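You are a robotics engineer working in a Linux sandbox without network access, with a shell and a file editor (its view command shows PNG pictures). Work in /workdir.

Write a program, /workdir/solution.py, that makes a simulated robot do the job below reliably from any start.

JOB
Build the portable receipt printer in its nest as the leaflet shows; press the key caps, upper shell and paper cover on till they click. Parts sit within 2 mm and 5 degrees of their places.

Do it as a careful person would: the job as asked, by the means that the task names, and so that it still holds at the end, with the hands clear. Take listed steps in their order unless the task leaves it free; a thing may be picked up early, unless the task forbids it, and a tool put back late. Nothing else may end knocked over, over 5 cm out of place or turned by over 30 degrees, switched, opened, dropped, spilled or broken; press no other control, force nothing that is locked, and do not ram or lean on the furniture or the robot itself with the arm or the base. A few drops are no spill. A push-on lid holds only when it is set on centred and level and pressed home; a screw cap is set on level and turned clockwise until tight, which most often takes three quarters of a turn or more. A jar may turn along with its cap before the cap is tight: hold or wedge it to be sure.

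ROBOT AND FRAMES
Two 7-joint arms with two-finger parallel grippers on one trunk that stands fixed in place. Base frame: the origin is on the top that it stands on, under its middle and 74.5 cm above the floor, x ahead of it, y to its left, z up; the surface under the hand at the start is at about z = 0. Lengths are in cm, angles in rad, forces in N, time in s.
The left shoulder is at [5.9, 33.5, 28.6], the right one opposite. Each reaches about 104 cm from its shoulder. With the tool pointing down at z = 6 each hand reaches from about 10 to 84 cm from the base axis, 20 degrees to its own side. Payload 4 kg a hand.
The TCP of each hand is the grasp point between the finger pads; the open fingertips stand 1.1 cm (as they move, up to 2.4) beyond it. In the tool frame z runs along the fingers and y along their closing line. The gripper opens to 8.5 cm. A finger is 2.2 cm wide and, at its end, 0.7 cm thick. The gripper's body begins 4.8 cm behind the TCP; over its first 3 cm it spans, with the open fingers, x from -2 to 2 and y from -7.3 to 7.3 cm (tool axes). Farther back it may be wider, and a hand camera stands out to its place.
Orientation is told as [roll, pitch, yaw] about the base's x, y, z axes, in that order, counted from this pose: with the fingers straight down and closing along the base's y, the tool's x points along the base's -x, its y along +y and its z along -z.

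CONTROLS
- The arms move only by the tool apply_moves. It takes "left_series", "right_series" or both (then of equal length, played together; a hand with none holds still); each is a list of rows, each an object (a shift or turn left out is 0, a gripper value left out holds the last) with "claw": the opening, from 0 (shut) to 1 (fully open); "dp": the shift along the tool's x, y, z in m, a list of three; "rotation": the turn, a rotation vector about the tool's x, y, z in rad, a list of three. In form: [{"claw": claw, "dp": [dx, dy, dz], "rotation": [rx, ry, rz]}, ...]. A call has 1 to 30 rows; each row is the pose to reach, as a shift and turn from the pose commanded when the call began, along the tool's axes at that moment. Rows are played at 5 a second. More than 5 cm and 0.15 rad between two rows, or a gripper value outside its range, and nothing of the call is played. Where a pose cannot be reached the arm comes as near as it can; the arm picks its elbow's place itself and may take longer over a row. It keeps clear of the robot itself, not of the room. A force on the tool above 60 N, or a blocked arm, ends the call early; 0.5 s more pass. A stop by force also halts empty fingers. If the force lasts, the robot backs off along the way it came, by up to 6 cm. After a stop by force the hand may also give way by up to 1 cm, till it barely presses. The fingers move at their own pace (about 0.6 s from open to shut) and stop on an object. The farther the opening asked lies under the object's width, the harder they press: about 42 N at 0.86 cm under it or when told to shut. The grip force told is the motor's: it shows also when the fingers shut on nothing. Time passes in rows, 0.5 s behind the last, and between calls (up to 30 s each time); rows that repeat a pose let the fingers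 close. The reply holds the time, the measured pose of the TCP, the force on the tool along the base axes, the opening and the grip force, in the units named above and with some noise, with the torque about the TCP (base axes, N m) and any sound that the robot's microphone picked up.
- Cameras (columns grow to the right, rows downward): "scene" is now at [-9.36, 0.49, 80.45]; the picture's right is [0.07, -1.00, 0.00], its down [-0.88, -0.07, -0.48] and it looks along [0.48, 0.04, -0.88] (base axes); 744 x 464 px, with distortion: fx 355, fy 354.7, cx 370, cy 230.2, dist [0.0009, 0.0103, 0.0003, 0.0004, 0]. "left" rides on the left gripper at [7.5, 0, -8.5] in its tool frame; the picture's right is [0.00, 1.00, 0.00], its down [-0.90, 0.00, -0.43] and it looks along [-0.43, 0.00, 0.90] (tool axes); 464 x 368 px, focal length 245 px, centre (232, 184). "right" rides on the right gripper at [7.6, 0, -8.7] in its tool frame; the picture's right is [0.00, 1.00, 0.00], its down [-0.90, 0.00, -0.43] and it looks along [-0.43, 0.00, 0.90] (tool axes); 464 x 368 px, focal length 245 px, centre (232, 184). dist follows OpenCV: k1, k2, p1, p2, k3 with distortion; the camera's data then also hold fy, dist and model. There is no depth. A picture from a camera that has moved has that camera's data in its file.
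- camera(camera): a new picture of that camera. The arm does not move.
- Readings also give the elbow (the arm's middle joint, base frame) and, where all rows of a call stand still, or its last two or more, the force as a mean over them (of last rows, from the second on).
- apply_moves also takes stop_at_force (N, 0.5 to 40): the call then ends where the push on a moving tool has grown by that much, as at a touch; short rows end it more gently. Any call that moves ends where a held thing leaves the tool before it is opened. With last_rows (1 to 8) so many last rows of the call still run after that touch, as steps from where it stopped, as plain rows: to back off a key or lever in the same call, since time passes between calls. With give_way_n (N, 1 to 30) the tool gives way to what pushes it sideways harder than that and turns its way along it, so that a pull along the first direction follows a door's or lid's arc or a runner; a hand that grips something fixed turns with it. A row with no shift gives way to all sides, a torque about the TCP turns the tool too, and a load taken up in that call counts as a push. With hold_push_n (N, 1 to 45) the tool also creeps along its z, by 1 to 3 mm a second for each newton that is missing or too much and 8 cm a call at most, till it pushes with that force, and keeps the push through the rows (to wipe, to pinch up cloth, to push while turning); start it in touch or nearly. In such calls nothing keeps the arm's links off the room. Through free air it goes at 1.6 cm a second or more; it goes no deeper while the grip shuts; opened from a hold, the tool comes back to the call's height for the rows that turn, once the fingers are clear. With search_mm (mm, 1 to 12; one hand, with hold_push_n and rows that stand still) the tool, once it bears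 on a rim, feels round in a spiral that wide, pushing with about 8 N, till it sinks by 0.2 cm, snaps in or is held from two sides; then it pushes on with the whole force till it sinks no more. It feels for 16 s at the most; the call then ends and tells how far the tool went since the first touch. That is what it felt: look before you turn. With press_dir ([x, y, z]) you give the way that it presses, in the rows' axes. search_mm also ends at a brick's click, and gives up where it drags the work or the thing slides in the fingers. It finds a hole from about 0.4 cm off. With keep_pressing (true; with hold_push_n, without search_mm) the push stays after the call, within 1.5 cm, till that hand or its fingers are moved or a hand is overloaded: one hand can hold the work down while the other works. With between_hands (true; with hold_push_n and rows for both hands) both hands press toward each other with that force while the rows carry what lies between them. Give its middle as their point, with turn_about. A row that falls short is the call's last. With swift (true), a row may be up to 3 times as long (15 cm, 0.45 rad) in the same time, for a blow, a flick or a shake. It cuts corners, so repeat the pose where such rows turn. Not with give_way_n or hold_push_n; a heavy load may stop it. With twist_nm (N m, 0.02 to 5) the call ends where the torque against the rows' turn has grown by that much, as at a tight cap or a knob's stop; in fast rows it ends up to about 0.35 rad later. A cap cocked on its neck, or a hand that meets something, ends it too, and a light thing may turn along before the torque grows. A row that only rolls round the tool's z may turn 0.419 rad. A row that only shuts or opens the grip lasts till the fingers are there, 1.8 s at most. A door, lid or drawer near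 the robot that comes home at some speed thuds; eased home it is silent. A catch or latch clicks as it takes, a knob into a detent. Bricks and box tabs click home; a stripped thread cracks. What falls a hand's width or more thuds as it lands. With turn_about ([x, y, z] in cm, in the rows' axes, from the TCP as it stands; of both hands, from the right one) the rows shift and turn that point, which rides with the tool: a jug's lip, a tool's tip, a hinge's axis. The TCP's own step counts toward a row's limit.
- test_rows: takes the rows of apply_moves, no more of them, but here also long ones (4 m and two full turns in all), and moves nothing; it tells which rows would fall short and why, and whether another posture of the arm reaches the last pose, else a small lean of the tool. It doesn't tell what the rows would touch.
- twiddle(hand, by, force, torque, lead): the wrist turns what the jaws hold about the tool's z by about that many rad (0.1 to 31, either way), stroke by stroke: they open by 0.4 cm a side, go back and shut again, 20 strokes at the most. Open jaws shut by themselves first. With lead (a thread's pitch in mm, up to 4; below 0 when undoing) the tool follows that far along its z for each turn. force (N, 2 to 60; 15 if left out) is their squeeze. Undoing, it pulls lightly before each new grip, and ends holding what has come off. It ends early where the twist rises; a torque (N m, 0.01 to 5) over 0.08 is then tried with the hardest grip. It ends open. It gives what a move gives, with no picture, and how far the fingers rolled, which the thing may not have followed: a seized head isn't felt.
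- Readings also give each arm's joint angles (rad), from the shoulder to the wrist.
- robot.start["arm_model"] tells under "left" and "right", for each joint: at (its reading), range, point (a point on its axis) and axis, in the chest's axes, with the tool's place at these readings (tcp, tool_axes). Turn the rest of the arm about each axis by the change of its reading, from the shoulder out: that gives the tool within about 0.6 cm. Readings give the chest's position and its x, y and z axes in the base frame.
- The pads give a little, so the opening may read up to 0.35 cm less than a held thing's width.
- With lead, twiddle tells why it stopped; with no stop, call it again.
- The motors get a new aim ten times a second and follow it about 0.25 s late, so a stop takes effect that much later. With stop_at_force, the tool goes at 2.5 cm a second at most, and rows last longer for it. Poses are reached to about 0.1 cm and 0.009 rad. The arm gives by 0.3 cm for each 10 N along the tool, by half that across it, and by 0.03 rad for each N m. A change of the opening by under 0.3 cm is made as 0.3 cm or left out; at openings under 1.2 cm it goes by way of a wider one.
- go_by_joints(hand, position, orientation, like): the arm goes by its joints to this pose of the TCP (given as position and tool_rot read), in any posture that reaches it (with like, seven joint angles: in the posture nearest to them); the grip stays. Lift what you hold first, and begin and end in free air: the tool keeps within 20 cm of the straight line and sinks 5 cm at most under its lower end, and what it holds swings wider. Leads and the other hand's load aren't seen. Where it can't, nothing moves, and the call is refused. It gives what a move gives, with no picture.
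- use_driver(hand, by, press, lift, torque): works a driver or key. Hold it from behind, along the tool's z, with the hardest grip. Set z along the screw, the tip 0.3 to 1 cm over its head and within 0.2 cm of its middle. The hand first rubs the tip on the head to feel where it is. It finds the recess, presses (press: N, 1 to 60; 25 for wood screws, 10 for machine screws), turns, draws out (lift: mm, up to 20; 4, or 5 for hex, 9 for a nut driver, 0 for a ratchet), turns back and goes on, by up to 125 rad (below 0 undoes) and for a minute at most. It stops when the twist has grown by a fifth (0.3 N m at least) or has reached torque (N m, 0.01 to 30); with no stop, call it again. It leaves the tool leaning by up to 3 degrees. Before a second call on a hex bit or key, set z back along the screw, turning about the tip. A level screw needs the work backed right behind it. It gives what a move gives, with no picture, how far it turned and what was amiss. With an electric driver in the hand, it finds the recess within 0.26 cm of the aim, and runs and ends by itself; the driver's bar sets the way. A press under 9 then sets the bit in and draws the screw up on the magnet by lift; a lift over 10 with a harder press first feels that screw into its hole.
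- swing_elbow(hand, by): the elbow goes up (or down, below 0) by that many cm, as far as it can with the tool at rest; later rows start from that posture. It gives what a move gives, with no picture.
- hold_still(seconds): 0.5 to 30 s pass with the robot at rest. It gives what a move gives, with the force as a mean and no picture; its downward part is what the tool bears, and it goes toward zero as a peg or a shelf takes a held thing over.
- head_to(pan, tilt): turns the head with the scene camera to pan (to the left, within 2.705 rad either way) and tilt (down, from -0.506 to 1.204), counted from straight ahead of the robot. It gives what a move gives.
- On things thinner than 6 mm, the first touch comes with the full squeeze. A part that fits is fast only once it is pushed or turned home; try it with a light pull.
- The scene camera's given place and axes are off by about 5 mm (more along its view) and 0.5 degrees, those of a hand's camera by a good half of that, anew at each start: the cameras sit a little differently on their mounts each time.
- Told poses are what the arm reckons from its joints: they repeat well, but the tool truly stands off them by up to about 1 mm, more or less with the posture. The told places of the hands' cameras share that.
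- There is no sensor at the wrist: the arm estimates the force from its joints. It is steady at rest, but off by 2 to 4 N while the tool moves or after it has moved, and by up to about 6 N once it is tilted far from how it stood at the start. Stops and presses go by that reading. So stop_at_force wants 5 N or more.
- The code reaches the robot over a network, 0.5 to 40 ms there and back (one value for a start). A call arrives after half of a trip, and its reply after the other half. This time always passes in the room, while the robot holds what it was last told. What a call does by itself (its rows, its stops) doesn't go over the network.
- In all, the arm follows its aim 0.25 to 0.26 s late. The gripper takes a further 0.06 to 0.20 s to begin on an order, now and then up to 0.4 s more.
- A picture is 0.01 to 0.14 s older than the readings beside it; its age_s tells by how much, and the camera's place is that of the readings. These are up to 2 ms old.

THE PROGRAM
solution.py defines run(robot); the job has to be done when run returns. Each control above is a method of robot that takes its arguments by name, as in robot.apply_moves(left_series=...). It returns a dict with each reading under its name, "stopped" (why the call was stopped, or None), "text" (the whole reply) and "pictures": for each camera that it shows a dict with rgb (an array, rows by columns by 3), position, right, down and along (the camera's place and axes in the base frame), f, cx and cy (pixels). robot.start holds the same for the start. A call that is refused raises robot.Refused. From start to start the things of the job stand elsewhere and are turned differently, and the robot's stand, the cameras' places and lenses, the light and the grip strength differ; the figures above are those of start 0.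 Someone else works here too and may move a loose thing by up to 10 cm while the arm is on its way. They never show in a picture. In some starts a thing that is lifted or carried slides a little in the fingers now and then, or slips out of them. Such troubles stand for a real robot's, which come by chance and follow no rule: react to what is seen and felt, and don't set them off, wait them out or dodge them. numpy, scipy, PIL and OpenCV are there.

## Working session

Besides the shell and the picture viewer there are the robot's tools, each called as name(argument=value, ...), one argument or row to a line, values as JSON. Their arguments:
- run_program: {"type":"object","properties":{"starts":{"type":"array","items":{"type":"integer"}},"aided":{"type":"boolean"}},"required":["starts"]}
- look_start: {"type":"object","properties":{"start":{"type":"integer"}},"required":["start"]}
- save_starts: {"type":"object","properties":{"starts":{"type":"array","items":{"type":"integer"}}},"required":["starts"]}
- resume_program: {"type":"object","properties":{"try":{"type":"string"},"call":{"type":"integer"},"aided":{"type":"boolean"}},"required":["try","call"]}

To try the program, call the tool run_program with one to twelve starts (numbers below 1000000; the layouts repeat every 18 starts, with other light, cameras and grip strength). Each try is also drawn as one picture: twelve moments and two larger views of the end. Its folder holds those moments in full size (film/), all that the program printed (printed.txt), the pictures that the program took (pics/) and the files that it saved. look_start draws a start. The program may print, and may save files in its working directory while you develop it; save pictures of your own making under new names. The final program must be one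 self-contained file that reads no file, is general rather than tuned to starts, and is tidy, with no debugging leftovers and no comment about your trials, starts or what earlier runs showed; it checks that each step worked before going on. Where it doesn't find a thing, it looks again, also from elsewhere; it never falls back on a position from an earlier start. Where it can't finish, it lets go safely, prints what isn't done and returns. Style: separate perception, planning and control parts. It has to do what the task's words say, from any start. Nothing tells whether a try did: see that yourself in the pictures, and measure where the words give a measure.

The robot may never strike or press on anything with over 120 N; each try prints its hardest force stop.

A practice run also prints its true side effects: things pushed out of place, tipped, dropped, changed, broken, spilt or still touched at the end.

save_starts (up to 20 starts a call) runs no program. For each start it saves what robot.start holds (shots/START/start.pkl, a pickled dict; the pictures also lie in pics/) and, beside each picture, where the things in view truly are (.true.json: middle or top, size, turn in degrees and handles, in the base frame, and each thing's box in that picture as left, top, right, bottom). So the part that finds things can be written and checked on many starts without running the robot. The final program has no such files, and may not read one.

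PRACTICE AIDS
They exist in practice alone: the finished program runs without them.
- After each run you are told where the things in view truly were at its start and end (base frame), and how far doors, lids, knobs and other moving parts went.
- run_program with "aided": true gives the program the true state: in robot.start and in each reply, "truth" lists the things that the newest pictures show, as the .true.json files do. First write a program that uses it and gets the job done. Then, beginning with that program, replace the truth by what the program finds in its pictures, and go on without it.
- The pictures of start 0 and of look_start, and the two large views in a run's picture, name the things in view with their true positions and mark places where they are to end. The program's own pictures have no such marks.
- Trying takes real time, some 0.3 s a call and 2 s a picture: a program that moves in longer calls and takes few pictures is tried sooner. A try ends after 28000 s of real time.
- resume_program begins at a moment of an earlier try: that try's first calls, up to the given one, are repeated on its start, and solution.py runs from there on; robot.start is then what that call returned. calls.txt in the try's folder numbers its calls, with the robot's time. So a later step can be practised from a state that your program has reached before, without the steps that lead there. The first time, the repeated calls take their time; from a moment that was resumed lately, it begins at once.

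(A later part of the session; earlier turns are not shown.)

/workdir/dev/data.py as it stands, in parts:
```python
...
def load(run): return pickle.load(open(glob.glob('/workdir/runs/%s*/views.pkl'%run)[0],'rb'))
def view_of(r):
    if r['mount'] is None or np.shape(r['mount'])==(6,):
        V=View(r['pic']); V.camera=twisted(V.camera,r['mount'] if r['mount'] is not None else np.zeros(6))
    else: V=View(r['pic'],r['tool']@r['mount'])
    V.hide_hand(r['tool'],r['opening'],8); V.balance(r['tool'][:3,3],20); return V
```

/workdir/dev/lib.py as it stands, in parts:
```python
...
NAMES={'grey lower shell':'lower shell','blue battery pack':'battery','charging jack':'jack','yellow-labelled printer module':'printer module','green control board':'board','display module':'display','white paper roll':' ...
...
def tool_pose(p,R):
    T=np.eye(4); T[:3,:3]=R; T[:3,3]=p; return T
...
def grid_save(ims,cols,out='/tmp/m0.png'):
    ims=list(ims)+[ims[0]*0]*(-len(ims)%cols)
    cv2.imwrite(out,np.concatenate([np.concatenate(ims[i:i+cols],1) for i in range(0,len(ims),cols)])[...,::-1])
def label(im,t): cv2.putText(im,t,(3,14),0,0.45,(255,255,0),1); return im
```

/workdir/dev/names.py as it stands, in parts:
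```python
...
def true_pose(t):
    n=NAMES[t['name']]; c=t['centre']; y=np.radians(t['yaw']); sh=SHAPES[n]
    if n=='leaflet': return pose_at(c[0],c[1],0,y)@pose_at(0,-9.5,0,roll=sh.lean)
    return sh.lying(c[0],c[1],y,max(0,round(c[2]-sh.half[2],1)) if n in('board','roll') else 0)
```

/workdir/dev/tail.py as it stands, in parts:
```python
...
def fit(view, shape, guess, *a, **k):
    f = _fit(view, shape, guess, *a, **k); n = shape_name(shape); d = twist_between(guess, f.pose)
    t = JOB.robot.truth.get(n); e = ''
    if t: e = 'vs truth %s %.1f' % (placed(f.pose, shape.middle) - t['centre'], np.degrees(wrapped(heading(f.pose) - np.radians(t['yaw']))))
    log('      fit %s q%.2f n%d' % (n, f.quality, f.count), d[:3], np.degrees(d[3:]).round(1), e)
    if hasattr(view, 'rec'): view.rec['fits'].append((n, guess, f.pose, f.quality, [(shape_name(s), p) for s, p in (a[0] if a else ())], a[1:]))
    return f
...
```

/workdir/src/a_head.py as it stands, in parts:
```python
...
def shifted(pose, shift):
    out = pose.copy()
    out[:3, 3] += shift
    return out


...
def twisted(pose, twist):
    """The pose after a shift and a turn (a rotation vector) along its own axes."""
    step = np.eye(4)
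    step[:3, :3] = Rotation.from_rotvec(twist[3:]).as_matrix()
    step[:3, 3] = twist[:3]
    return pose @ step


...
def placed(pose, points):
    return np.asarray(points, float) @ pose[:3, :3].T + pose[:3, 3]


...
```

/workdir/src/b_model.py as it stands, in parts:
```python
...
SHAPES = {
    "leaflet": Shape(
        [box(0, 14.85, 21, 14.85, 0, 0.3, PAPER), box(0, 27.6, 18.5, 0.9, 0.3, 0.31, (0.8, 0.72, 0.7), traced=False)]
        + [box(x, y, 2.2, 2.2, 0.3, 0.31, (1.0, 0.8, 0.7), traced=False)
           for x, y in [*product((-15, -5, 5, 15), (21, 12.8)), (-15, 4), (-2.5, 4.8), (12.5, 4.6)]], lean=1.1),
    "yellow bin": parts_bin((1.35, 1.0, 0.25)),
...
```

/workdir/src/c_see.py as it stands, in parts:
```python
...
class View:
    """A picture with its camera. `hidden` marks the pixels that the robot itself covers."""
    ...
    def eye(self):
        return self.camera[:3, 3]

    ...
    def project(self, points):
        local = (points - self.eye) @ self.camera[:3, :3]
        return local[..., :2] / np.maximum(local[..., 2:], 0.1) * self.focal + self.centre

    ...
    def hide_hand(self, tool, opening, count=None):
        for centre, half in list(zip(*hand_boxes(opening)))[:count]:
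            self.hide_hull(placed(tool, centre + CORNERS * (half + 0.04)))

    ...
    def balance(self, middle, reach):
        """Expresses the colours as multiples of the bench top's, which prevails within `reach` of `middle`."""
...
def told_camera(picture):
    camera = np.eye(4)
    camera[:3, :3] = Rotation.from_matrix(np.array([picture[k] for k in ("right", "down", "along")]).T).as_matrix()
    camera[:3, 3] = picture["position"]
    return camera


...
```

```bash
cd /workdir && cat src/f_job.py dev/tail.py dev/lib.py dev/data.py dev/zoom.py dev/pics.py dev/cfg.py dev/mk.sh; nproc; free -g; ls runs
```

```text
# ======================================================================== the job

class Job:
    def __init__(self, robot):
        self.robot = robot
        self.readings = dict(robot.start)
        self.arms = {side: Arm(robot, side, self.readings) for side in SIDES}
        self.things = {}
        self.seated = []
        self.planner = Planner(robot.start, self.things)
        self.busy_side = None

    # ---- getting about

    def hand_of(self, arm, opening=None):
        return hand_spheres(max(arm.opening, opening or 0), arm.load and (SHAPES[arm.load[0]], arm.load[1]))

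    def spheres_of(self, arm):
        return self.planner.limbs[arm.side].spheres(arm.tool, self.hand_of(arm), arm.reading("elbow"))

    def polar_of(self, arm):
        """The arm's polar pose, with the winding counted as its last joint has it."""
        polar = self.planner.limbs[arm.side].polar(arm.tool)
        by_joint = PI - arm.reading("joint angles")[6] * (1 if arm.side == "left" else -1)
        polar[3] = by_joint + wrapped(polar[3] - by_joint)
        return polar

    def overhang(self, arm):
        """How far the fingers, or the part in them, reach below the TCP."""
        if not arm.load:
            return fingertip(0)
        shape = SHAPES[arm.load[0]]
        return max(fingertip(0), placed(arm.load[1], shape.middle + CORNERS * shape.half)[:, 2].max())

    def above(self, arm, tool):
        return raised(tool, max(CRUISE + self.overhang(arm) - tool[2, 3], 3.0))

    def travel(self, arm, goal, opening=None, then=()):
        """Takes a clear way to the goal, if the arm can also reach the poses that follow."""
        limb = self.planner.limbs[arm.side]
        other = self.spheres_of(self.arms[other_side(arm.side)])
        ways = self.planner.ways(arm.side, self.polar_of(arm), limb.polar(goal), self.hand_of(arm, opening),
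                                 CRUISE + self.overhang(arm), other)
        for way in islice(ways, 0, 9, 2):
            if arm.can_play([(tool, opening) for tool in (*way, *then)]):
                if not arm.play([(tool, opening) for tool in (*way, way[-1])]):
                    raise Trouble(f"the {arm.side} arm was stopped on its way")
                return True
        return False

    def make_room(self, side, tools):
        """Parks the other arm, unless it is clear already of this one's work at and between the poses."""
        idle, limb = self.arms[other_side(side)], self.planner.limbs[side]
        polar = [self.polar_of(self.arms[side])] + [limb.polar(tool) for tool in tools]
        sweep = np.concatenate([np.linspace(a, b, 6) for a, b in zip(polar, polar[1:])])
        busy = limb.spheres(limb.tools(sweep), hand_spheres(FULL_OPENING)).reshape(-1, 4)
        if mutual_gaps(self.spheres_of(idle), busy) < 9:
            self.park(idle, busy)

    def park(self, arm, busy):
        limb = self.planner.limbs[arm.side]
        for polar in self.planner.parking(arm.side, self.polar_of(arm), busy)[:4]:
            if self.travel(arm, limb.tools(polar)[0]):
                return

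    # ---- looking

    def around(self, name):
        """The other things near this one, as (shape, pose) pairs."""
        here = self.things[name][:2, 3]
        return [(SHAPES[n], pose) for n, pose in self.things.items()
                if n != name and np.linalg.norm(pose[:2, 3] - here) < SHAPES[n].radius + SHAPES[name].radius + 4]

    def calibrate(self, arm):
        """Finds how the hand's camera sits, from three views of the nest."""
        limb, nest, views = self.planner.limbs[arm.side], self.things["nest"], []
        polar = limb.polar(pose_at(*nest[:2, 3], 12) @ FINGERS_DOWN)
        windings = (1.4, PI, 2 * PI - 1.4)[::1 if self.polar_of(arm)[3] < PI else -1]
        for winding, height in zip(windings, (9.5, 17, 9.5)):
            tool = limb.tools(np.r_[polar[:2], height, winding, 0, 0])[0]
            self.make_room(arm.side, [tool])
            if self.travel(arm, tool, FULL_OPENING):
                views.append(arm.look())
        twist, found = calibrate(views, SHAPES["nest"], nest, self.around("nest"))
        arm.mount, arm.calibrated = twisted(arm.mount, twist), True
        print(arm.side, twist, found.quality, found.pose[:3, 3])
        self.move_assembly("nest", found.pose)

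    def move_assembly(self, name, pose):
        change = pose @ inverse(self.things[name])
        for member in ("nest", *self.seated):
            self.things[member] = change @ self.things[member]

    def find_loose(self, view, name):
        found, score = locate(view, SHAPES[name], self.things[name], 2.5, PI, self.around(name))
        self.things[name] = found.pose
        return found.quality > 0.4

    def is_bare(self, point, radius):
        return True

    # ---- handling one part

    def plans(self, name):
        self.planner.due = name
        plans = self.planner.direct(name, self.things[name]) or self.planner.staged(name, self.is_bare)

        def cost(plan):
            arm = self.arms[plan.side]
            swing = abs(self.planner.limbs[plan.side].polar(plan.pick)[3] - self.polar_of(arm)[3])
            return plan.cost + 0.2 * swing + 1.0 * (plan.side != self.busy_side)
        return sorted(plans, key=cost)

    def approach(self, name):
        """Brings a hand over the part and makes sure how it lies. Gives the plan for it."""
        seen_from = None
        for _ in range(6):
            for plan in self.plans(name)[:6]:
                arm = self.arms[plan.side]
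                hover = self.above(arm, plan.pick)
                twist = twist_between(arm.tool, hover)
                if seen_from is arm and np.linalg.norm(twist[:3]) < 2.0 and np.linalg.norm(twist[3:]) < 0.25:
                    return plan
                if not arm.calibrated:
                    self.calibrate(arm)
                self.make_room(plan.side, [hover, self.above(arm, plan.goal @ plan.hold)])
                if self.travel(arm, hover, FULL_OPENING, then=[plan.pick]):
                    break
            else:
                raise Trouble(f"no hand can get at the {name}")
            self.busy_side = arm.side
            seen_from = arm if self.find_loose(arm.look(), name) else None
        raise Trouble(f"the {name} is not where it was seen")

    def take(self, name, plan):
        arm = self.arms[plan.side]
        hover = self.above(arm, plan.pick)
        if not arm.go((raised(plan.pick, 4), 0.5, plan.opening), (plan.pick, 0.5), stop_at_force=8):
            arm.go((raised(arm.tool, hover[2, 3] - arm.tool[2, 3]), 2))
            raise Trouble(f"the fingers met something beside the {name}")
        arm.set_opening(plan.grip.width - 0.9)
        if not -0.45 < arm.opening - plan.grip.width < 0.25:
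            arm.set_opening(plan.opening)
            arm.go((hover, 2))
            raise Trouble(f"the fingers did not close on the {name} as they should")
        off = twist_between(plan.pick, arm.tool) * [1, 0, 1, 0, 1, 0]
        arm.load = (name, inverse(twisted(plan.hold, off)))
        del self.things[name]
        arm.go((raised(arm.tool, 1.5), 0.6), (self.above(arm, arm.tool), 2.5))

    def let_go(self, arm, width):
        name, pose = arm.load
        self.things[name] = arm.tool @ pose
        arm.load = None
        hover = self.above(arm, arm.tool)
        arm.go((arm.tool, 1, max(width + 0.5, 1.3)), (raised(arm.tool, 1.2), 0.7), (hover, 2.5), (hover, 1, FULL_OPENING))

    def set_down(self, name, plan):
        arm = self.arms[plan.side]
        put = plan.goal @ plan.hold
        if not self.travel(arm, self.above(arm, put), then=[put]):
            raise Trouble(f"there is no way to set the {name} down")
        arm.go((raised(put, 0.8), 0.5), (raised(put, -0.3), 0.2), stop_at_force=6)
        self.let_go(arm, plan.grip.width + 0.5)

    def line_up(self, name, plan, view, turn):
        """Measures the host and the part in the hand; gives the tool's pose that seats the part."""
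        arm, shape = self.arms[plan.side], SHAPES[name]
        host = shape.seat.host
        held = fit(view, shape, arm.tool @ arm.load[1], list(self.around(host)) + [(SHAPES[host], self.things[host])],
                   np.array([0.2, 0.08, 0.03, 0.004, 0.02, 0.01]), arm.tool @ pose_at(z=fingertip(plan.grip.width)))
        base = fit(view, SHAPES[host], self.things[host], self.around(host) + [(shape, held.pose)])
        if base.quality > 0.4:
            self.move_assembly(host, base.pose)
        return self.planner.seat_of(name) @ turn @ inverse(arm.load[1])

    def insert(self, name, plan):
        arm, shape, seat = self.arms[plan.side], SHAPES[name], SHAPES[name].seat
        turn = inverse(self.planner.seat_of(name)) @ plan.goal
        put = plan.goal @ plan.hold
        ahead = placed(arm.load[1], shape.middle + CORNERS * shape.half)[:, 0].max()
        if not self.travel(arm, self.above(arm, put) @ pose_at(x=-min(1.3 * max(ahead - 1.3, 0), 6)), then=[put]):
            raise Trouble(f"there is no way to bring the {name} to its place")
        put = self.line_up(name, plan, arm.look(), turn)
        arm.go((self.above(arm, put), 3), (raised(put, seat.lead - seat.slide + 0.8), 1.5), (raised(put, seat.lead - seat.slide + 0.4), 0.25))
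        arm.go((raised(put, seat.lead - seat.slide + 0.3), 0.2), (raised(put, 0 if seat.slide else -0.45), 0.2), stop_at_force=6)
        print(name, 'off', twist_between(put, arm.tool))
        short = arm.tool[2, 3] - put[2, 3]
        if short > 0.2 + 0.2 * bool(seat.press):
            arm.play([(arm.tool, None)] * 2, hold_push_n=10, search_mm=3)
            print(name, 'searched', twist_between(put, arm.tool))
        if seat.press:
            for force in (12, 22, 34):
                arm.play([(arm.tool, None)] * 6, hold_push_n=force)
                print(name, force, 'pressed', twist_between(put, arm.tool), arm.clicked())
                if arm.clicked():
                    break
        self.let_go(arm, plan.grip.width)
        self.things[name] = raised(self.planner.seat_of(name) @ turn, -seat.slide)
        self.seated.append(name)
        found = fit(arm.look(), SHAPES[name], self.things[name], self.around(name), np.array([0.2, 0.2, 0.05, 0.004, 0.004, 0.03]))

    def mount(self, name):
        for _ in range(3):
            plan = self.approach(name)
            self.take(name, plan)
            if plan.final:
                return self.insert(name, plan)
            self.set_down(name, plan)

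    def survey(self):
        pass

    def run(self):
        self.survey()
        for name in STEPS:
            self.mount(name)


def run(robot):
    Job(robot).run()


# ------------------------------------------------------------------------ dev harness
import pickle, os, time, traceback
np.set_printoptions(precision=2, suppress=True, linewidth=200)
exec(open('/workdir/dev/names.py').read())
CFG = {}
exec(open('/workdir/dev/cfg.py').read(), CFG)
LOG = open('log.txt', 'w')
def log(*a):
    print(*a, file=LOG, flush=True)
class Spy:
    def __init__(s, r):
        s.r = r; s.start = r.start; s.Refused = r.Refused; s.n = 0; s.truth = {}; s.pics = 0; s.last = dict(r.start); s.note(r.start)
    def note(s, rep):
        for t in rep.get('truth') or []:
            s.truth[NAMES.get(t['name'], t['name'])] = t
    def __getattr__(s, k):
        def call(**kw):
            s.n += 1
            rep = getattr(s.r, k)(**kw); s.note(rep); s.last.update({a: b for a, b in rep.items() if a != 'pictures'})
            if k == 'apply_moves':
                side = 'left' if 'left_series' in kw else 'right'; rows = kw[side + '_series']
                extra = [l for l in rep['text'].splitlines() if not l.startswith(('left_', 'right_', 'clock', 'chest', 'head', 'stopped in'))]
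                log('  [%d] %.1f %s n%d %s' % (s.n, rep['clock'], side[0], len(rows), {a: b for a, b in kw.items() if 'series' not in a} or ''), rep[side + '_position'], 'yaw %.2f' % rep[side + '_tool_rot'][2], 'F', rep[side + '_wrist_force'], 'o', rep[side + '_opening'], 'j3 %.1f j7 %.1f' % (rep[side + '_joint angles'][2], rep[side + '_joint angles'][6]), (rep['stopped'] or '').split('; the commanded')[0].replace('the force on the tool changed by as much as was asked', 'FORCE'), ' | '.join(extra)[:400])
            elif k == 'test_rows':
                if 'every row' not in rep['text']: log('  [%d] test' % s.n, rep['text'][:300])
            elif k == 'camera':
                s.pic = rep['pictures'][kw['camera']]; s.seen = rep.get('truth'); log('  [%d] picture %s #%d' % (s.n, kw['camera'], s.pics)); s.pics += 1
            else: log('  [%d]' % s.n, k, kw)
            return rep
        return call
VIEWS = []
_fit = fit
def shape_name(shape): return [n for n in SHAPES if SHAPES[n] is shape][0]
def fit(view, shape, guess, *a, **k):
    f = _fit(view, shape, guess, *a, **k); n = shape_name(shape); d = twist_between(guess, f.pose)
    t = JOB.robot.truth.get(n); e = ''
    if t: e = 'vs truth %s %.1f' % (placed(f.pose, shape.middle) - t['centre'], np.degrees(wrapped(heading(f.pose) - np.radians(t['yaw']))))
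    log('      fit %s q%.2f n%d' % (n, f.quality, f.count), d[:3], np.degrees(d[3:]).round(1), e)
    if hasattr(view, 'rec'): view.rec['fits'].append((n, guess, f.pose, f.quality, [(shape_name(s), p) for s, p in (a[0] if a else ())], a[1:]))
    return f
_look = Arm.look
def look(arm, *a, **k):
    v = _look(arm, *a, **k)
    v.rec = dict(pic=JOB.robot.pic, side=arm.side, tool=arm.tool, opening=arm.opening, mount=arm.mount, load=arm.load, things=dict(JOB.things), seated=list(JOB.seated), truth=JOB.robot.seen, fits=[], call=JOB.robot.n, step=getattr(JOB, 'step', None))
    VIEWS.append(v.rec); return v
Arm.look = look
def traced(name):
    f = getattr(Job, name)
    def g(self, *a, **k):
        log('%s %s' % (name, ' '.join(x if isinstance(x, str) else x.side if isinstance(x, Arm) else '%s cost %.1f grip %s open %.1f final %s' % (x.side, x.cost, np.round(x.grip[:5], 2), x.opening, x.final) if isinstance(x, Plan) else '' for x in a)))
        try: return f(self, *a, **k)
        except Trouble as t: log('   TROUBLE in', name, t); raise
    setattr(Job, name, g)
for _n in ('calibrate', 'park', 'approach', 'take', 'insert', 'set_down', 'let_go'): traced(_n)
_mount = Job.mount
def mount(self, name):
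    if name in self.seated: return
    self.step = name
    pickle.dump(dict(things=self.things, seated=self.seated, mounts={s: (a.mount, a.calibrated) for s, a in self.arms.items()}, busy=self.busy_side, model=self.robot.start['arm_model']), open('state_%d.pkl' % (self.robot.n + CFG.get('CALL', 0)), 'wb'))
    log('==== %s at call %d' % (name, self.robot.n + CFG.get('CALL', 0)))
    if name == CFG.get('STOP'): raise SystemExit
    return _mount(self, name)
Job.mount = mount
if CFG.get('RESUME'):
    def survey(self):
        st = pickle.load(open(CFG['RESUME'], 'rb')); self.things.update(st['things']); self.seated += st['seated']; self.busy_side = st['busy']
        for s, a in self.arms.items(): a.mount, a.calibrated = st['mounts'][s]
    Job.survey = survey
elif CFG.get('TRUTH'):
    def survey(self):
        for n, t in self.robot.truth.items(): self.things[n] = true_pose(t)
        self.things['board rest'] = self.things['board'].copy(); self.things['board rest'][2, 3] = 0
        V = View(self.robot.start['pictures']['scene']); L = self.things['leaflet']; g = pose_at(*L[:2, 3], yaw=heading(L)) @ pose_at(0, -20.4, 0)
        V.balance(g[:3, 3], 30); self.things['nest'] = _fit(V, SHAPES['nest'], match(V, SHAPES['nest'], g, 8, 0.2)[0]).pose
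    Job.survey = survey
if CFG.get('TRUTH'):
    def find_loose(self, view, name):
        if name in self.robot.truth: self.things[name] = true_pose(self.robot.truth[name])
        self.things[name] = fit(view, SHAPES[name], self.things[name], self.around(name)).pose
        return True
    Job.find_loose = find_loose
_play = Arm.play
def play(arm, poses, *a, **k):
    r = _play(arm, poses, *a, **k)
    if r: log('        err', arm.tool[:3, 3] - poses[-1][0][:3, 3], np.degrees(twist_between(poses[-1][0], arm.tool)[3:]))
    return r
Arm.play = play
def run(robot):
    global JOB
    spy = Spy(robot)
    if CFG.get('RESUME') and 'arm_model' not in spy.start: spy.start = dict(spy.start, arm_model=pickle.load(open(CFG['RESUME'], 'rb'))['model'])
    if CFG.get('RESUME'): spy.start = dict(spy.start, pictures=pickle.load(open('/workdir/shots/1/start.pkl', 'rb'))['pictures'])
    JOB = Job(spy)
    try: JOB.run()
    except SystemExit: pass
    except Exception: traceback.print_exc(); log(traceback.format_exc())
    finally:
        pickle.dump(VIEWS, open('views.pkl', 'wb')); log('END seated', JOB.seated, 'clock', spy.last['clock'], 'pics', spy.pics)
import pickle,json,glob,time,sys
for _f in sorted(glob.glob('/workdir/src/[a-e]_*.py')): exec(compile(open(_f).read(),_f,'exec'))
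np.set_printoptions(precision=3,suppress=True,linewidth=150)
NAMES={'grey lower shell':'lower shell','blue battery pack':'battery','charging jack':'jack','yellow-labelled printer module':'printer module','green control board':'board','display module':'display','white paper roll':'roll','green key cap':'green cap','red key cap':'red cap','orange upper shell':'upper shell','smoked paper cover':'cover','leaflet':'leaflet','roll cradle':'cradle','black parts bin':'black bin','yellow parts bin':'yellow bin','board rest':'board rest','nest':'nest'}
def true_pose(t):
    n=NAMES[t['name']]; c=t['centre']; y=np.radians(t['yaw']); sh=SHAPES[n]
    if n=='leaflet': return pose_at(c[0],c[1],0,y)@pose_at(0,-9.5,0,roll=sh.lean)
    return sh.lying(c[0],c[1],y,max(0,round(c[2]-sh.half[2],1)) if n in('board','roll') else 0)
def tool_pose(p,R):
    T=np.eye(4); T[:3,:3]=R; T[:3,3]=p; return T
def draw(view,shape,pose,others=(),half=None,size=400,gamma=0.7):
    c=placed(pose,shape.middle); u,w=view.project(c); half=half or np.linalg.norm(shape.half)*1.25; k=size/(2*half*view.focal[0]/view.depth(c))
    M=np.array([[k,0,size/2-k*u],[0,k,size/2-k*w]])
    im=(255*(view.rgb.clip(0,255)/255.)**gamma).astype(np.uint8); im[...,2]=np.where(view.hidden>0,np.minimum(255,im[...,2].astype(int)+50),im[...,2])
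    im=cv2.warpAffine(im,M,(size,size),flags=cv2.INTER_CUBIC)
    e=Edges(view,shape,pose,others,2)
    if e.count:
        o,f=e.peaks()
        for p,oo,ff in zip(view.project(e.points)@M[:,:2].T+M[:,2],o,f):
            cv2.circle(im,tuple(np.round(p*8).astype(int).tolist()),10,(0,255,0) if ff and abs(oo)<0.8 else (255,0,255),-1,cv2.LINE_AA,3)
    return im
def grid_save(ims,cols,out='/tmp/m0.png'):
    ims=list(ims)+[ims[0]*0]*(-len(ims)%cols)
    cv2.imwrite(out,np.concatenate([np.concatenate(ims[i:i+cols],1) for i in range(0,len(ims),cols)])[...,::-1])
def label(im,t): cv2.putText(im,t,(3,14),0,0.45,(255,255,0),1); return im
exec(open('/workdir/dev/lib.py').read())
def load(run): return pickle.load(open(glob.glob('/workdir/runs/%s*/views.pkl'%run)[0],'rb'))
def view_of(r):
    if r['mount'] is None or np.shape(r['mount'])==(6,):
        V=View(r['pic']); V.camera=twisted(V.camera,r['mount'] if r['mount'] is not None else np.zeros(6))
    else: V=View(r['pic'],r['tool']@r['mount'])
    V.hide_hand(r['tool'],r['opening'],8); V.balance(r['tool'][:3,3],20); return V
exec(open('/workdir/dev/data.py').read())
v=load(sys.argv[1]); ims=[]
for a in sys.argv[2:]:
    i,k=(a.split(':')+['0'])[:2]; r=v[int(i)]; V=view_of(r); n,g,p,q,o,_=r['fits'][int(k)]
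    ims.append(label(draw(V,SHAPES[n],p,[(SHAPES[x],y) for x,y in o],half=max(2.2,np.linalg.norm(SHAPES[n].half)*1.25),size=520),a+' '+n))
grid_save(ims,3)
exec(open('/workdir/dev/lib.py').read())
v=pickle.load(open(sys.argv[1]+'/views.pkl','rb'))
grid_save([label(v[int(i)]['pic']['rgb'].copy(),str(i)) for i in sys.argv[2:]],3)
TRUTH=True
#!/bin/bash
cd /workdir
if [ "$1" = final ]; then cat src/[a-f]_*.py > solution.py; else cat src/[a-f]_*.py dev/tail.py > solution.py; fi
python3 -m py_compile solution.py && wc -l solution.py
2
               total        used        free      shared  buff/cache   available
Mem:               3           0           3           0           0           3
Swap:              0           0           0
002_start5
003_start0
004_start4
005_start15
006_start15
007_start17
008_start15
009_start1
010_start1
011_start1
012_start12
012_start15
```

View /workdir/start0/pics/000_scene.png

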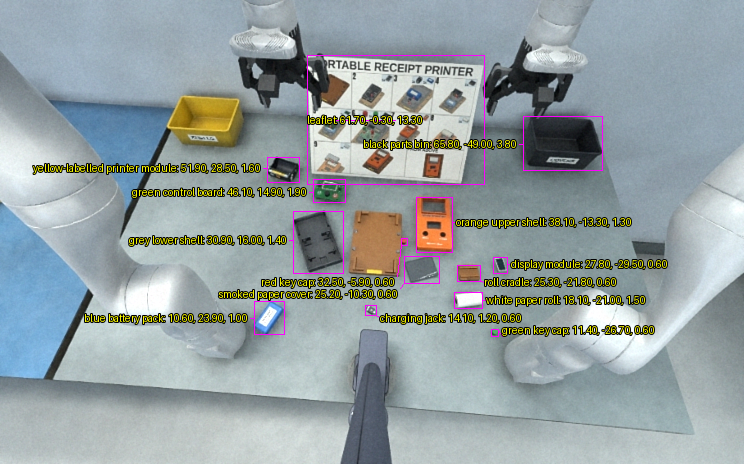

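```bash
cd /workdir && python3 - <<'E'
exec(open('dev/data.py').read())
for run in ('012_start12','012_start15','011_start1','009_start1'):
    v=load(run)
    print(run,len(v))
    for i,r in enumerate(v): print('  ',i,r['side'][0],r.get('step'),r['load'] and r['load'][0],np.round(r['tool'][:3,3],1),[(f[0],round(f[3],2)) for f in r['fits']][:3]) if run=='012_start12' else None
E
ls shots/0 shots/0/pics; python3 -c "
import json;d=json.load(open('/workdir/shots/0/pics/000_scene.true.json'));print(d if isinstance(d,dict) and 0 else [ (t['name'],t['centre'],t['size'],t['yaw']) for t in (d if isinstance(d,list) else d['things'])])"
```

```text
012_start12 41
   0 l lower shell None [32.   1.2  9.5] [('nest', np.float64(0.75))]
   1 l lower shell None [31.9  1.2 17. ] [('nest', np.float64(0.82))]
   2 l lower shell None [32.1  1.3  9.5] [('nest', np.float64(0.75))]
   3 l lower shell None [33.3 31.3  9. ] [('lower shell', np.float64(0.77))]
   4 l lower shell lower shell [35.2 -3.2 10.1] [('lower shell', np.float64(0.74)), ('nest', np.float64(0.78))]
   5 l lower shell None [29.7 -3.2  9. ] [('lower shell', np.float64(0.72))]
   6 l jack None [53.3 32.6  9.1] [('jack', np.float64(0.88))]
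   7 l jack jack [26.1  1.   9.5] [('jack', np.float64(0.7)), ('lower shell', np.float64(0.78))]
   8 l jack None [26.3  1.   9. ] [('jack', np.float64(0.67))]
   9 l battery None [13.4  8.6  9. ] [('battery', np.float64(0.66))]
   10 l battery battery [29.7  3.6  9.9] [('battery', np.float64(0.8)), ('lower shell', np.float64(0.72))]
   11 l battery None [29.6  0.9  9. ] [('battery', np.float64(0.83))]
   12 l printer module None [41.8 26.2  9.1] [('printer module', np.float64(0.66))]
   13 l printer module printer module [32.9  1.  10.6] [('printer module', np.float64(0.74)), ('lower shell', np.float64(0.86))]
   14 l printer module None [35.3  1.   9. ] [('printer module', np.float64(0.7))]
   15 l board None [41.6 10.3  9. ] [('board', np.float64(0.6))]
   16 l board board [27.5  0.9  8.9] [('board', np.float64(0.59)), ('lower shell', np.float64(0.82))]
   17 l board None [29.7  1.   9. ] [('board', np.float64(0.73))]
   18 l red cap None [ 43.  -10.2   9. ] [('red cap', np.float64(0.89))]
   19 l red cap red cap [28.2 -1.3  9.7] [('red cap', np.float64(0.5)), ('board', np.float64(0.75))]
   20 l red cap None [28.3 -1.4  7.8] [('red cap', np.float64(0.65))]
   21 l green cap None [15.4  1.6  9. ] [('green cap', np.float64(0.84))]
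   22 l green cap green cap [28.4  3.5  9.7] [('green cap', np.float64(0.56)), ('board', np.float64(0.73))]
   23 l green cap None [28.5  3.6  7.9] [('green cap', np.float64(0.86))]
   24 l display None [32.4  9.2  9. ] [('display', np.float64(0.73))]
   25 l display None [32.4  9.8  9. ] [('display', np.float64(0.64))]
   26 l display None [32.  12.9  9. ] [('display', np.float64(0.77))]
   27 l display display [30.9  0.9  9.3] [('display', np.float64(0.57)), ('board', np.float64(0.67))]
   28 l display None [30.9  0.9  9. ] [('display', np.float64(0.61))]
   29 l upper shell None [ 33.6 -14.6   9. ] [('upper shell', np.float64(0.41))]
   30 l upper shell upper shell [32.   0.9 10.4] [('upper shell', np.float64(0.66)), ('lower shell', np.float64(0.86))]
   31 l upper shell None [35.5  0.9  8. ] [('upper shell', np.float64(0.36))]
   32 l roll None [48.7  6.1  9. ] [('roll', np.float64(0.75))]
   33 l roll roll [37.   1.  10.8] [('roll', np.float64(0.67)), ('upper shell', np.float64(0.38))]
   34 l roll None [36.7  0.9 10.4] [('roll', 0.0)]
   35 r cover None [32.   1.   9.5] [('nest', np.float64(0.8))]
   36 r cover None [32.1  0.9 17. ] [('nest', np.float64(0.89))]
   37 r cover None [32.2  0.9  9.5] [('nest', np.float64(0.26))]
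   38 r cover None [ 43.9 -28.    9.1] [('cover', np.float64(0.84))]
   39 r cover cover [38.1  1.4  9.4] [('cover', np.float64(0.78)), ('upper shell', np.float64(0.43))]
   40 r cover None [36.2  0.3  8.3] [('cover', np.float64(0.58))]
012_start15 13
011_start1 30
009_start1 20
shots/0:
pics
start.pkl

shots/0/pics:
000_left.json
000_left.png
000_left.true.json
000_right.json
000_right.png
000_right.true.json
000_scene.json
000_scene.png
000_scene.true.json
[('grey lower shell', [30.9, 16.0, 1.4], [8.8, 15.0, 2.8], -65.0), ('blue battery pack', [10.6, 23.9, 1.0], [6.7, 3.7, 1.9], 155.0), ('charging jack', [14.1, 1.2, 0.6], [2.2, 1.3, 1.1], -116.0), ('yellow-labelled printer module', [51.9, 28.5, 1.6], [7.1, 5.6, 3.2], 73.0), ('green control board', [46.1, 14.9, 1.9], [7.6, 6.0, 1.1], -98.0), ('display module', [27.8, -29.5, 0.6], [3.4, 2.0, 1.2], 12.0), ('white paper roll', [18.1, -21.0, 1.5], [5.7, 3.0, 3.0], 102.0), ('green key cap', [11.4, -26.7, 0.6], [1.3, 1.3, 1.2], -148.0), ('red key cap', [32.5, -5.9, 0.6], [1.3, 1.3, 1.2], 136.0), ('orange upper shell', [38.1, -13.3, 1.3], [8.8, 15.0, 2.6], -89.0), ('smoked paper cover', [25.2, -10.3, 0.6], [7.0, 5.2, 1.2], 109.0), ('leaflet', [61.7, -0.3, 13.3], [42.0, 19.3, 26.5], -90.0), ('roll cradle', [25.3, -21.8, 0.6], [5.0, 4.0, 1.1], -84.0), ('black parts bin', [65.8, -49.0, 3.8], [17.0, 12.5, 7.5], -90.0)]
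```

```bash
cd /workdir && python3 - <<'E'
exec(open('dev/data.py').read())
v=load('012_start12')
ims=[]
for i in (29,30,31,33,39,40):
    im=cv2.resize(v[i]['pic']['rgb'],None,fx=1.3,fy=1.3,interpolation=cv2.INTER_CUBIC); ims.append(label(im,str(i)))
grid_save(ims,3)
v=pickle.load(open('runs/007_start17/views.pkl','rb'))
print(type(v),type(v[0]), v[0].keys() if isinstance(v[0],dict) else len(v[0]))
E
cat /tmp/t.py | head -30
```

```text
<class 'list'> <class 'dict'> dict_keys(['position', 'right', 'down', 'along', 'f', 'cx', 'cy', 'age_s', 'rgb', 'tp', 'tR', 'side', 'opening', 'q', 'truth', 'name', 'T'])
exec(open('/workdir/dev/lib.py').read())
v=pickle.load(open('/workdir/runs/007_start17/views.pkl','rb'))
mL,mR,PO=pickle.load(open('/workdir/dev/cal17.pkl','rb'))
def mk(p,cal=True):
    cam=told_camera(p); T=tool_pose(p['tp'],p['tR'])
    if cal:
        m=mL if p['side']=='left' else mR
        cam=shifted(twisted(cam,np.r_[0,0,0,m[3:]]),p['tR']@m[:3])
    V=View(p,cam); V.hide_hand(T,p['opening'],8); V.balance(p['tp'],20); return V
ims=[]; last=None
for i,p in enumerate(v):
    n=NAMES[p['name']]; V=mk(p); t=dict(p['T'],name=p['name']); g=true_pose(t); t0=time.time()
    f,sc=locate(V,SHAPES[n],twisted(g,[0.6,-0.5,0,0,0,0.7]),1.5,PI)
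    d=f.pose[:3,3]-g[:3,3]
    print(i,n,'sc %.2f q %.2f n %d'%(sc,f.quality,f.count),d.round(2),'%.1f'%np.degrees(wrapped(heading(f.pose)-heading(g))),'%.1fs'%(time.time()-t0))
    if i in (0,2,7,10,14,15,21,26,28,34,38,43): ims.append(label(draw(V,SHAPES[n],f.pose),str(i)))
grid_save(ims,4)
```

View /tmp/m0.png

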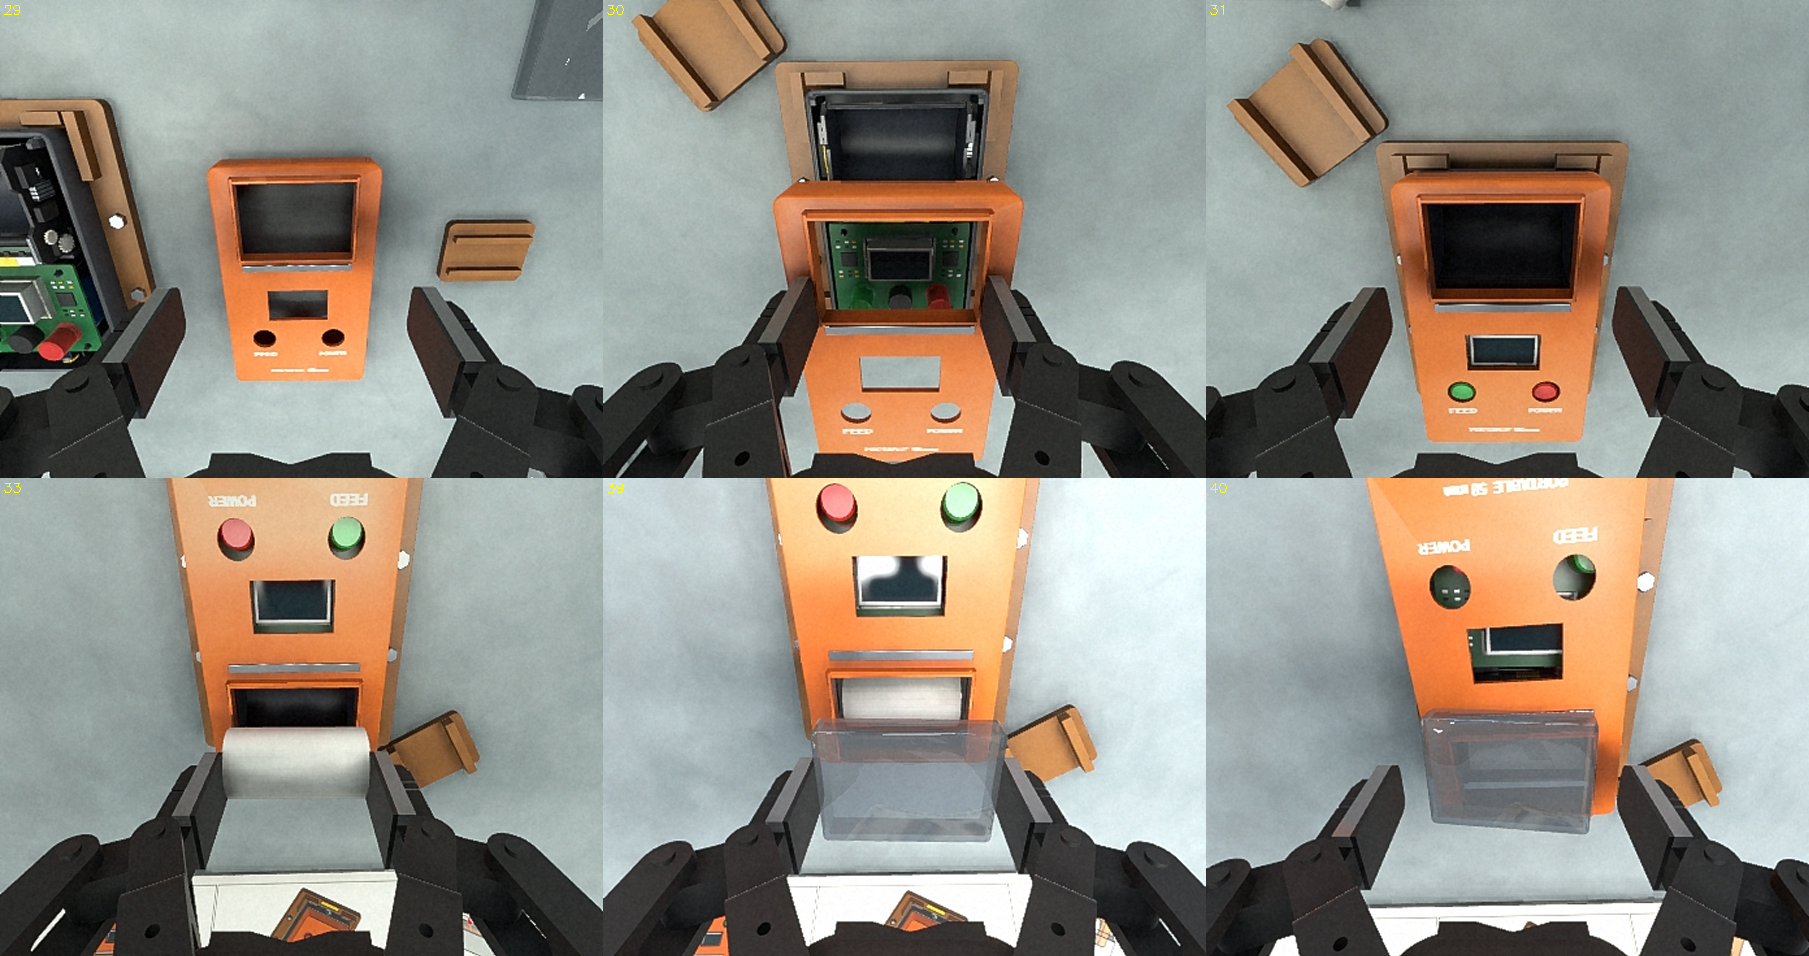

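```bash
cd /workdir && cat > dev/flat.py <<'E'
exec(open('/workdir/dev/data.py').read())
def flat(V,pose,z,hx,hy,k=40,gamma=0.8,cx=0,cy=0):
    xs=np.arange(-hx,hx,1/k)+cx; ys=-np.arange(-hy,hy,1/k)+cy
    P=np.stack(list(np.meshgrid(xs,ys))+[np.full((len(ys),len(xs)),z)],-1)
    px=V.project(placed(pose,P)).astype(np.float32)
    im=cv2.remap(V.rgb,px,None,cv2.INTER_CUBIC); im=(255*(im.clip(0,255)/255)**gamma).astype(np.uint8)
    for x in np.arange(np.ceil(cx-hx),cx+hx):
        u=int(round((x-cx+hx)*k)); im[::4,u]=(0,255,255) if x else (255,0,255)
    for y in np.arange(np.ceil(cy-hy+.01),cy+hy):
        u=int(round((hy+cy-y)*k)); im[u,::4]=(0,255,255) if y else (255,0,255)
    return im
_c17=pickle.load(open('/workdir/dev/cal17.pkl','rb'))
def view17(p):
    cam=told_camera(p); T=tool_pose(p['tp'],p['tR']); m=_c17[0] if p['side']=='left' else _c17[1]
    cam=shifted(twisted(cam,np.r_[0,0,0,m[3:]]),p['tR']@m[:3])
    V=View(p,cam); V.hide_hand(T,p['opening'],8); V.balance(p['tp'],20); return V
E
python3 - <<'E'
exec(open('/workdir/dev/flat.py').read())
v=load('012_start12'); r=v[29]
t=[t for t in r['truth'] if 'upper' in t['name']][0]; print(t['centre'],t['yaw'])
ims=[flat(view_of(r),true_pose(t),1.8,5.5,8.5,42)]
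w=pickle.load(open('runs/007_start17/views.pkl','rb'))
print([(i,NAMES[p['name']]) for i,p in enumerate(w)])
for p in w:
    if 'upper' in p['name']:
        ims.append(flat(view17(p),true_pose(dict(p['T'],name=p['name'])),1.8,5.5,8.5,42)); print(p['tp'],p['T']['centre'],p['T']['yaw'])
grid_save(ims[:4],4)
E
```

```text
[30.1, -14.6, 1.3] -90.0
[(0, 'lower shell'), (1, 'lower shell'), (2, 'lower shell'), (3, 'lower shell'), (4, 'lower shell'), (5, 'board'), (6, 'board'), (7, 'board'), (8, 'board'), (9, 'board'), (10, 'jack'), (11, 'jack'), (12, 'jack'), (13, 'jack'), (14, 'jack'), (15, 'red cap'), (16, 'red cap'), (17, 'red cap'), (18, 'red cap'), (19, 'red cap'), (20, 'nest'), (21, 'nest'), (22, 'nest'), (23, 'nest'), (24, 'nest'), (25, 'printer module'), (26, 'printer module'), (27, 'printer module'), (28, 'upper shell'), (29, 'upper shell'), (30, 'upper shell'), (31, 'upper shell'), (32, 'upper shell'), (33, 'cover'), (34, 'cover'), (35, 'cover'), (36, 'cover'), (37, 'cover'), (38, 'display'), (39, 'display'), (40, 'display'), (41, 'display'), (42, 'display'), (43, 'roll'), (44, 'roll'), (45, 'roll')]
[23.37 -5.64  8.69] [23.4, -6.8, 1.3] 93.0
[23.17 -1.21  8.31] [23.4, -6.8, 1.3] 93.0
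[23.08 -6.85  8.76] [23.4, -6.8, 1.3] 93.0
[23.49 -7.11  8.79] [23.4, -6.8, 1.3] 93.0
[24.54 -6.73  8.74] [23.4, -6.8, 1.3] 93.0
```

View /tmp/m0.png

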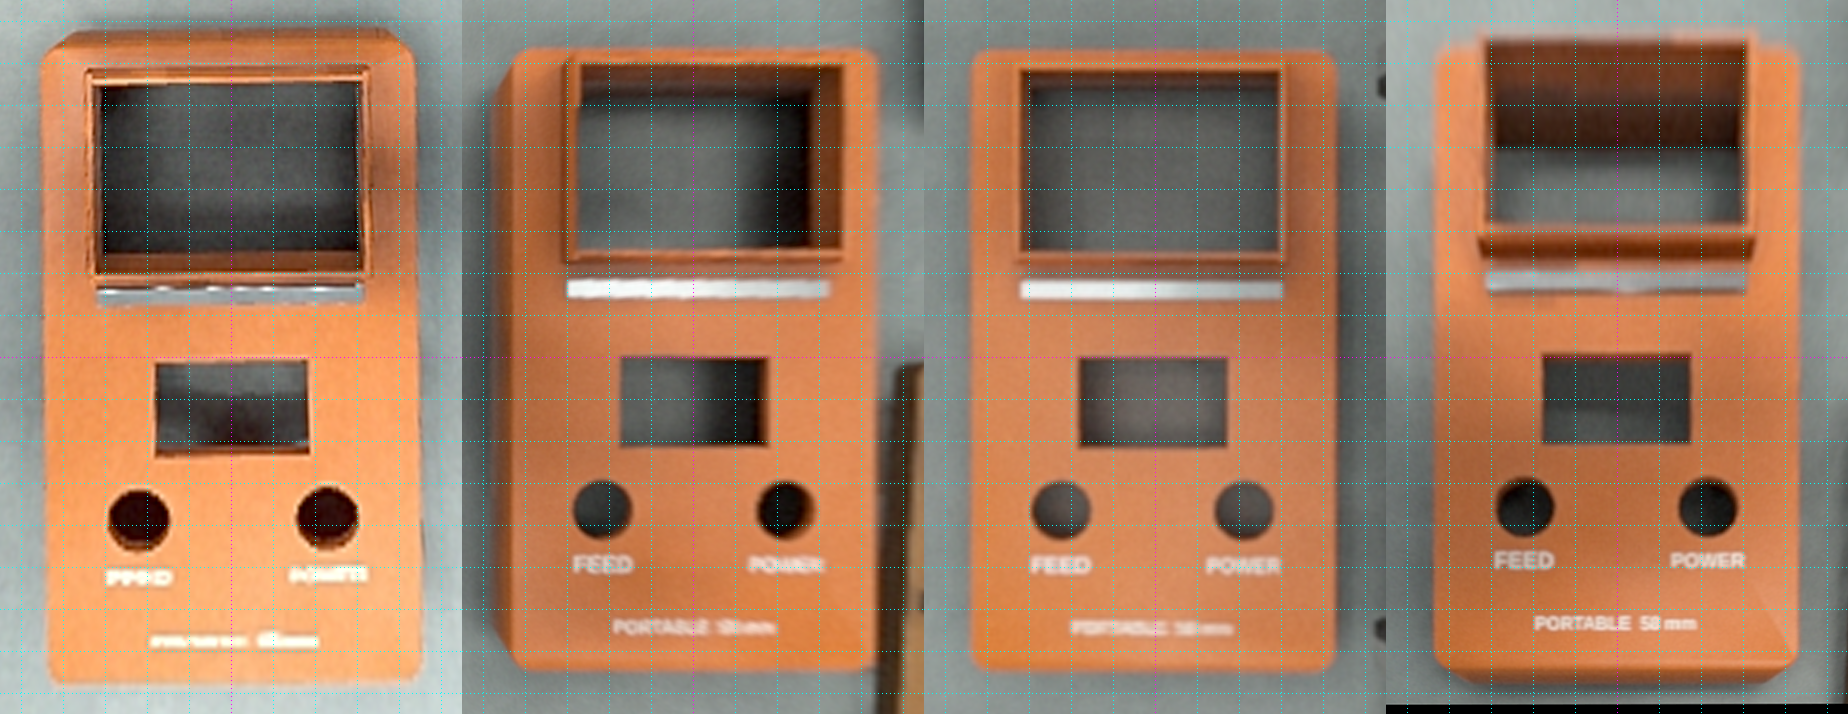

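```bash
cd /workdir && python3 - <<'E'
exec(open('/workdir/dev/flat.py').read())
import collections
S=collections.defaultdict(set)
for k in range(18):
    for t in json.load(open('shots/%d/pics/000_scene.true.json'%k))['things'] if isinstance(json.load(open('shots/%d/pics/000_scene.true.json'%k)),dict) else json.load(open('shots/%d/pics/000_scene.true.json'%k)):
        S[t['name']].add((tuple(t['size']),t['centre'][2]))
for n,s in S.items(): print(n,s)
v=load('012_start12')
print({k:x for k,x in v[29]['pic'].items() if k!='rgb'})
for i in (0,1,2,3,6,9,12,15,24,29,32,35,36,38):
    r=v[i]; V=view_of(r); n,g,p,q,o,_=r['fits'][0]
    if n=='nest': p=v[3]['things']['nest']; V.camera=r['tool']@v[3 if i<30 else 38]['mount']
    f=fit(V,SHAPES[n],p,[(SHAPES[a],b) for a,b in o],np.array([0.3,0.3,0.5,0.002,0.002,0.04]))
    t=[t for t in r['truth'] if NAMES[t['name']]==n]
    print(i,n,'q%.2f'%f.quality,f.pose[:3,3]-p[:3,3], t and placed(f.pose,SHAPES[n].middle)-t[0]['centre'], 'cam z %.1f'%V.eye[2])
print(v[3]['mount'],v[38]['mount'])
E
grep -n "calibrate" -A3 runs/012_start12/log.txt | cut -c1-200 | head; grep -v "^ " runs/012_start12/printed.txt | head -30 | cut -c1-220
```

```text
grey lower shell {((8.8, 15.0, 2.8), 1.4)}
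blue battery pack {((6.7, 3.7, 1.9), 1.0)}
charging jack {((2.2, 1.3, 1.1), 0.6)}
yellow-labelled printer module {((7.1, 5.6, 3.2), 1.6)}
green control board {((7.6, 6.0, 1.1), 1.9)}
display module {((3.4, 2.0, 1.2), 0.6)}
white paper roll {((5.7, 3.0, 3.0), 1.5), ((5.7, 3.0, 3.0), 2.3)}
green key cap {((1.3, 1.3, 1.2), 0.6)}
red key cap {((1.3, 1.3, 1.2), 0.6)}
orange upper shell {((8.8, 15.0, 2.6), 1.3)}
smoked paper cover {((7.0, 5.2, 1.2), 0.6)}
leaflet {((42.0, 19.3, 26.5), 13.3)}
roll cradle {((5.0, 4.0, 1.1), 0.6)}
black parts bin {((17.0, 12.5, 7.5), 3.8)}
yellow parts bin {((17.0, 12.5, 7.5), 3.8)}
board rest {((6.0, 4.4, 1.4), 0.7)}
{'position': array([ 41.4 , -14.53,  17.74]), 'right': array([-0.005, -1.   , -0.001]), 'down': array([-0.9  ,  0.004,  0.435]), 'along': array([-0.435,  0.003, -0.9  ]), 'f': 245.3, 'cx': 232.0, 'cy': 184.0, 'age_s': 0.038}
0 nest q0.77 [ 0.009  0.001 -0.019] [] cam z 18.4
1 nest q0.86 [-0.014  0.01  -0.035] [] cam z 25.9
2 nest q0.75 [0.014 0.014 0.034] [] cam z 18.4
3 lower shell q0.77 [ 0.018 -0.021  0.045] [-0.014 -0.073 -0.186] cam z 17.8
6 jack q0.88 [-0.02  -0.037  0.093] [-0.068 -0.019  0.063] cam z 17.9
9 battery q0.93 [-0.141  0.294 -0.514] [-0.098  0.225 -0.564] cam z 17.9
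12 printer module q0.72 [-0.055 -0.152  0.254] [-0.069 -0.168  0.241] cam z 18.0
15 board q0.71 [0.106 0.062 0.249] [ 0.072 -0.029  0.224] cam z 17.8
24 display q0.91 [-0.043  0.269  0.416] [0.029 0.219 0.425] cam z 15.7
29 upper shell q0.98 [0.397 0.083 0.525] [ 0.208 -0.006  0.508] cam z 17.8
32 roll q0.58 [0.101 0.079 0.136] [-0.031  0.     0.137] cam z 17.8
35 nest q0.86 [-0.11   0.342 -0.042] [] cam z 18.7
36 nest q0.87 [0.037 0.302 0.025] [] cam z 26.1
38 cover q0.89 [0.009 0.095 0.157] [0.288 0.401 0.164] cam z 18.2
[[-0.001 -0.903 -0.43   7.493]
 [ 1.    -0.    -0.001  0.264]
 [ 0.    -0.43   0.903 -8.852]
 [ 0.     0.     0.     1.   ]] [[ 0.002 -0.904 -0.427  7.844]
 [ 1.     0.013 -0.022  0.495]
 [ 0.025 -0.427  0.904 -9.106]
 [ 0.     0.     0.     1.   ]]
3:calibrate left
4-park right 
5-  [2] 2.9 r n9  [33.97, -32.99, 18.0] yaw -1.00 F [0.0, 0.1, 0.9] o 8.52 j3 -0.4 j7 2.1  right joints allow a turn about the tool's z of: [5.236, -1.047]
6-        err [-0.05 -0.    0.  ] [-0.    0.29  0.17]
--
335:calibrate right
336-park left 
337-  [167] 249.0 l n11  [33.39, 38.62, 18.02] yaw 1.20 F [0.1, 0.4, 1.0] o 8.52 j3 -0.9 j7 1.9  left joints allow a turn about the tool's z of: [2.443, -5.236]
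338-        err [-0.05  0.04  0.02] [ 0.11 -0.   -0.17]
left [ 0.12  0.05 -0.08 -0.   -0.   -0.  ] 0.7911646586345381 [31.82  0.98 -0.  ]
lower shell off [-0.01 -0.01 -0.01  0.    0.    0.  ]
jack off [ 0.04 -0.01  0.05 -0.   -0.    0.  ]
battery off [ 0.01 -0.03  0.07  0.    0.    0.  ]
printer module off [-0.01  0.03  0.06  0.   -0.   -0.  ]
board off [-0.02  0.07  0.12 -0.    0.   -0.  ]
red cap off [ 0.   -0.05  0.27  0.    0.   -0.  ]
red cap 12 pressed [-0.03 -0.03  0.39  0.01  0.   -0.  ] False
red cap 22 pressed [-0.01 -0.04  0.4   0.01  0.   -0.  ] False
red cap 34 pressed [ 0.01 -0.03  0.51  0.01  0.01 -0.  ] False
green cap off [ 0.01  0.02  0.19 -0.    0.    0.  ]
green cap 12 pressed [-0.01  0.02  0.36 -0.   -0.    0.  ] False
green cap 22 pressed [-0.01  0.04  0.39 -0.   -0.    0.  ] False
green cap 34 pressed [-0.02  0.06  0.5  -0.   -0.01  0.  ] False
display off [-0.07  0.01  0.16  0.    0.    0.  ]
upper shell off [ 0.01  0.05 -0.32  0.   -0.01  0.  ]
upper shell 12 pressed [ 0.04  0.07 -0.07  0.   -0.01  0.  ] False
upper shell 22 pressed [ 0.04  0.07 -0.06  0.   -0.01  0.  ] False
upper shell 34 pressed [ 0.04  0.08 -0.05  0.   -0.01  0.  ] False
roll off [ 0.04 -0.03 -0.   -0.   -0.   -0.  ]
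right [ 0.58  0.1  -0.51  0.   -0.02 -0.01] 0.5488721804511278 [31.73  1.32  0.11]
cover off [-0.02  0.   -0.88 -0.   -0.   -0.  ]
cover searched [ 0.33 -1.06 -0.77 -0.01 -0.    0.02]
cover 12 pressed [ 0.36 -1.05 -0.76 -0.01 -0.    0.02] False
cover 22 pressed [ 0.35 -1.01 -0.64 -0.01 -0.01  0.02] False
cover 34 pressed [ 0.34 -0.98 -0.36 -0.01 -0.01  0.02] False
```

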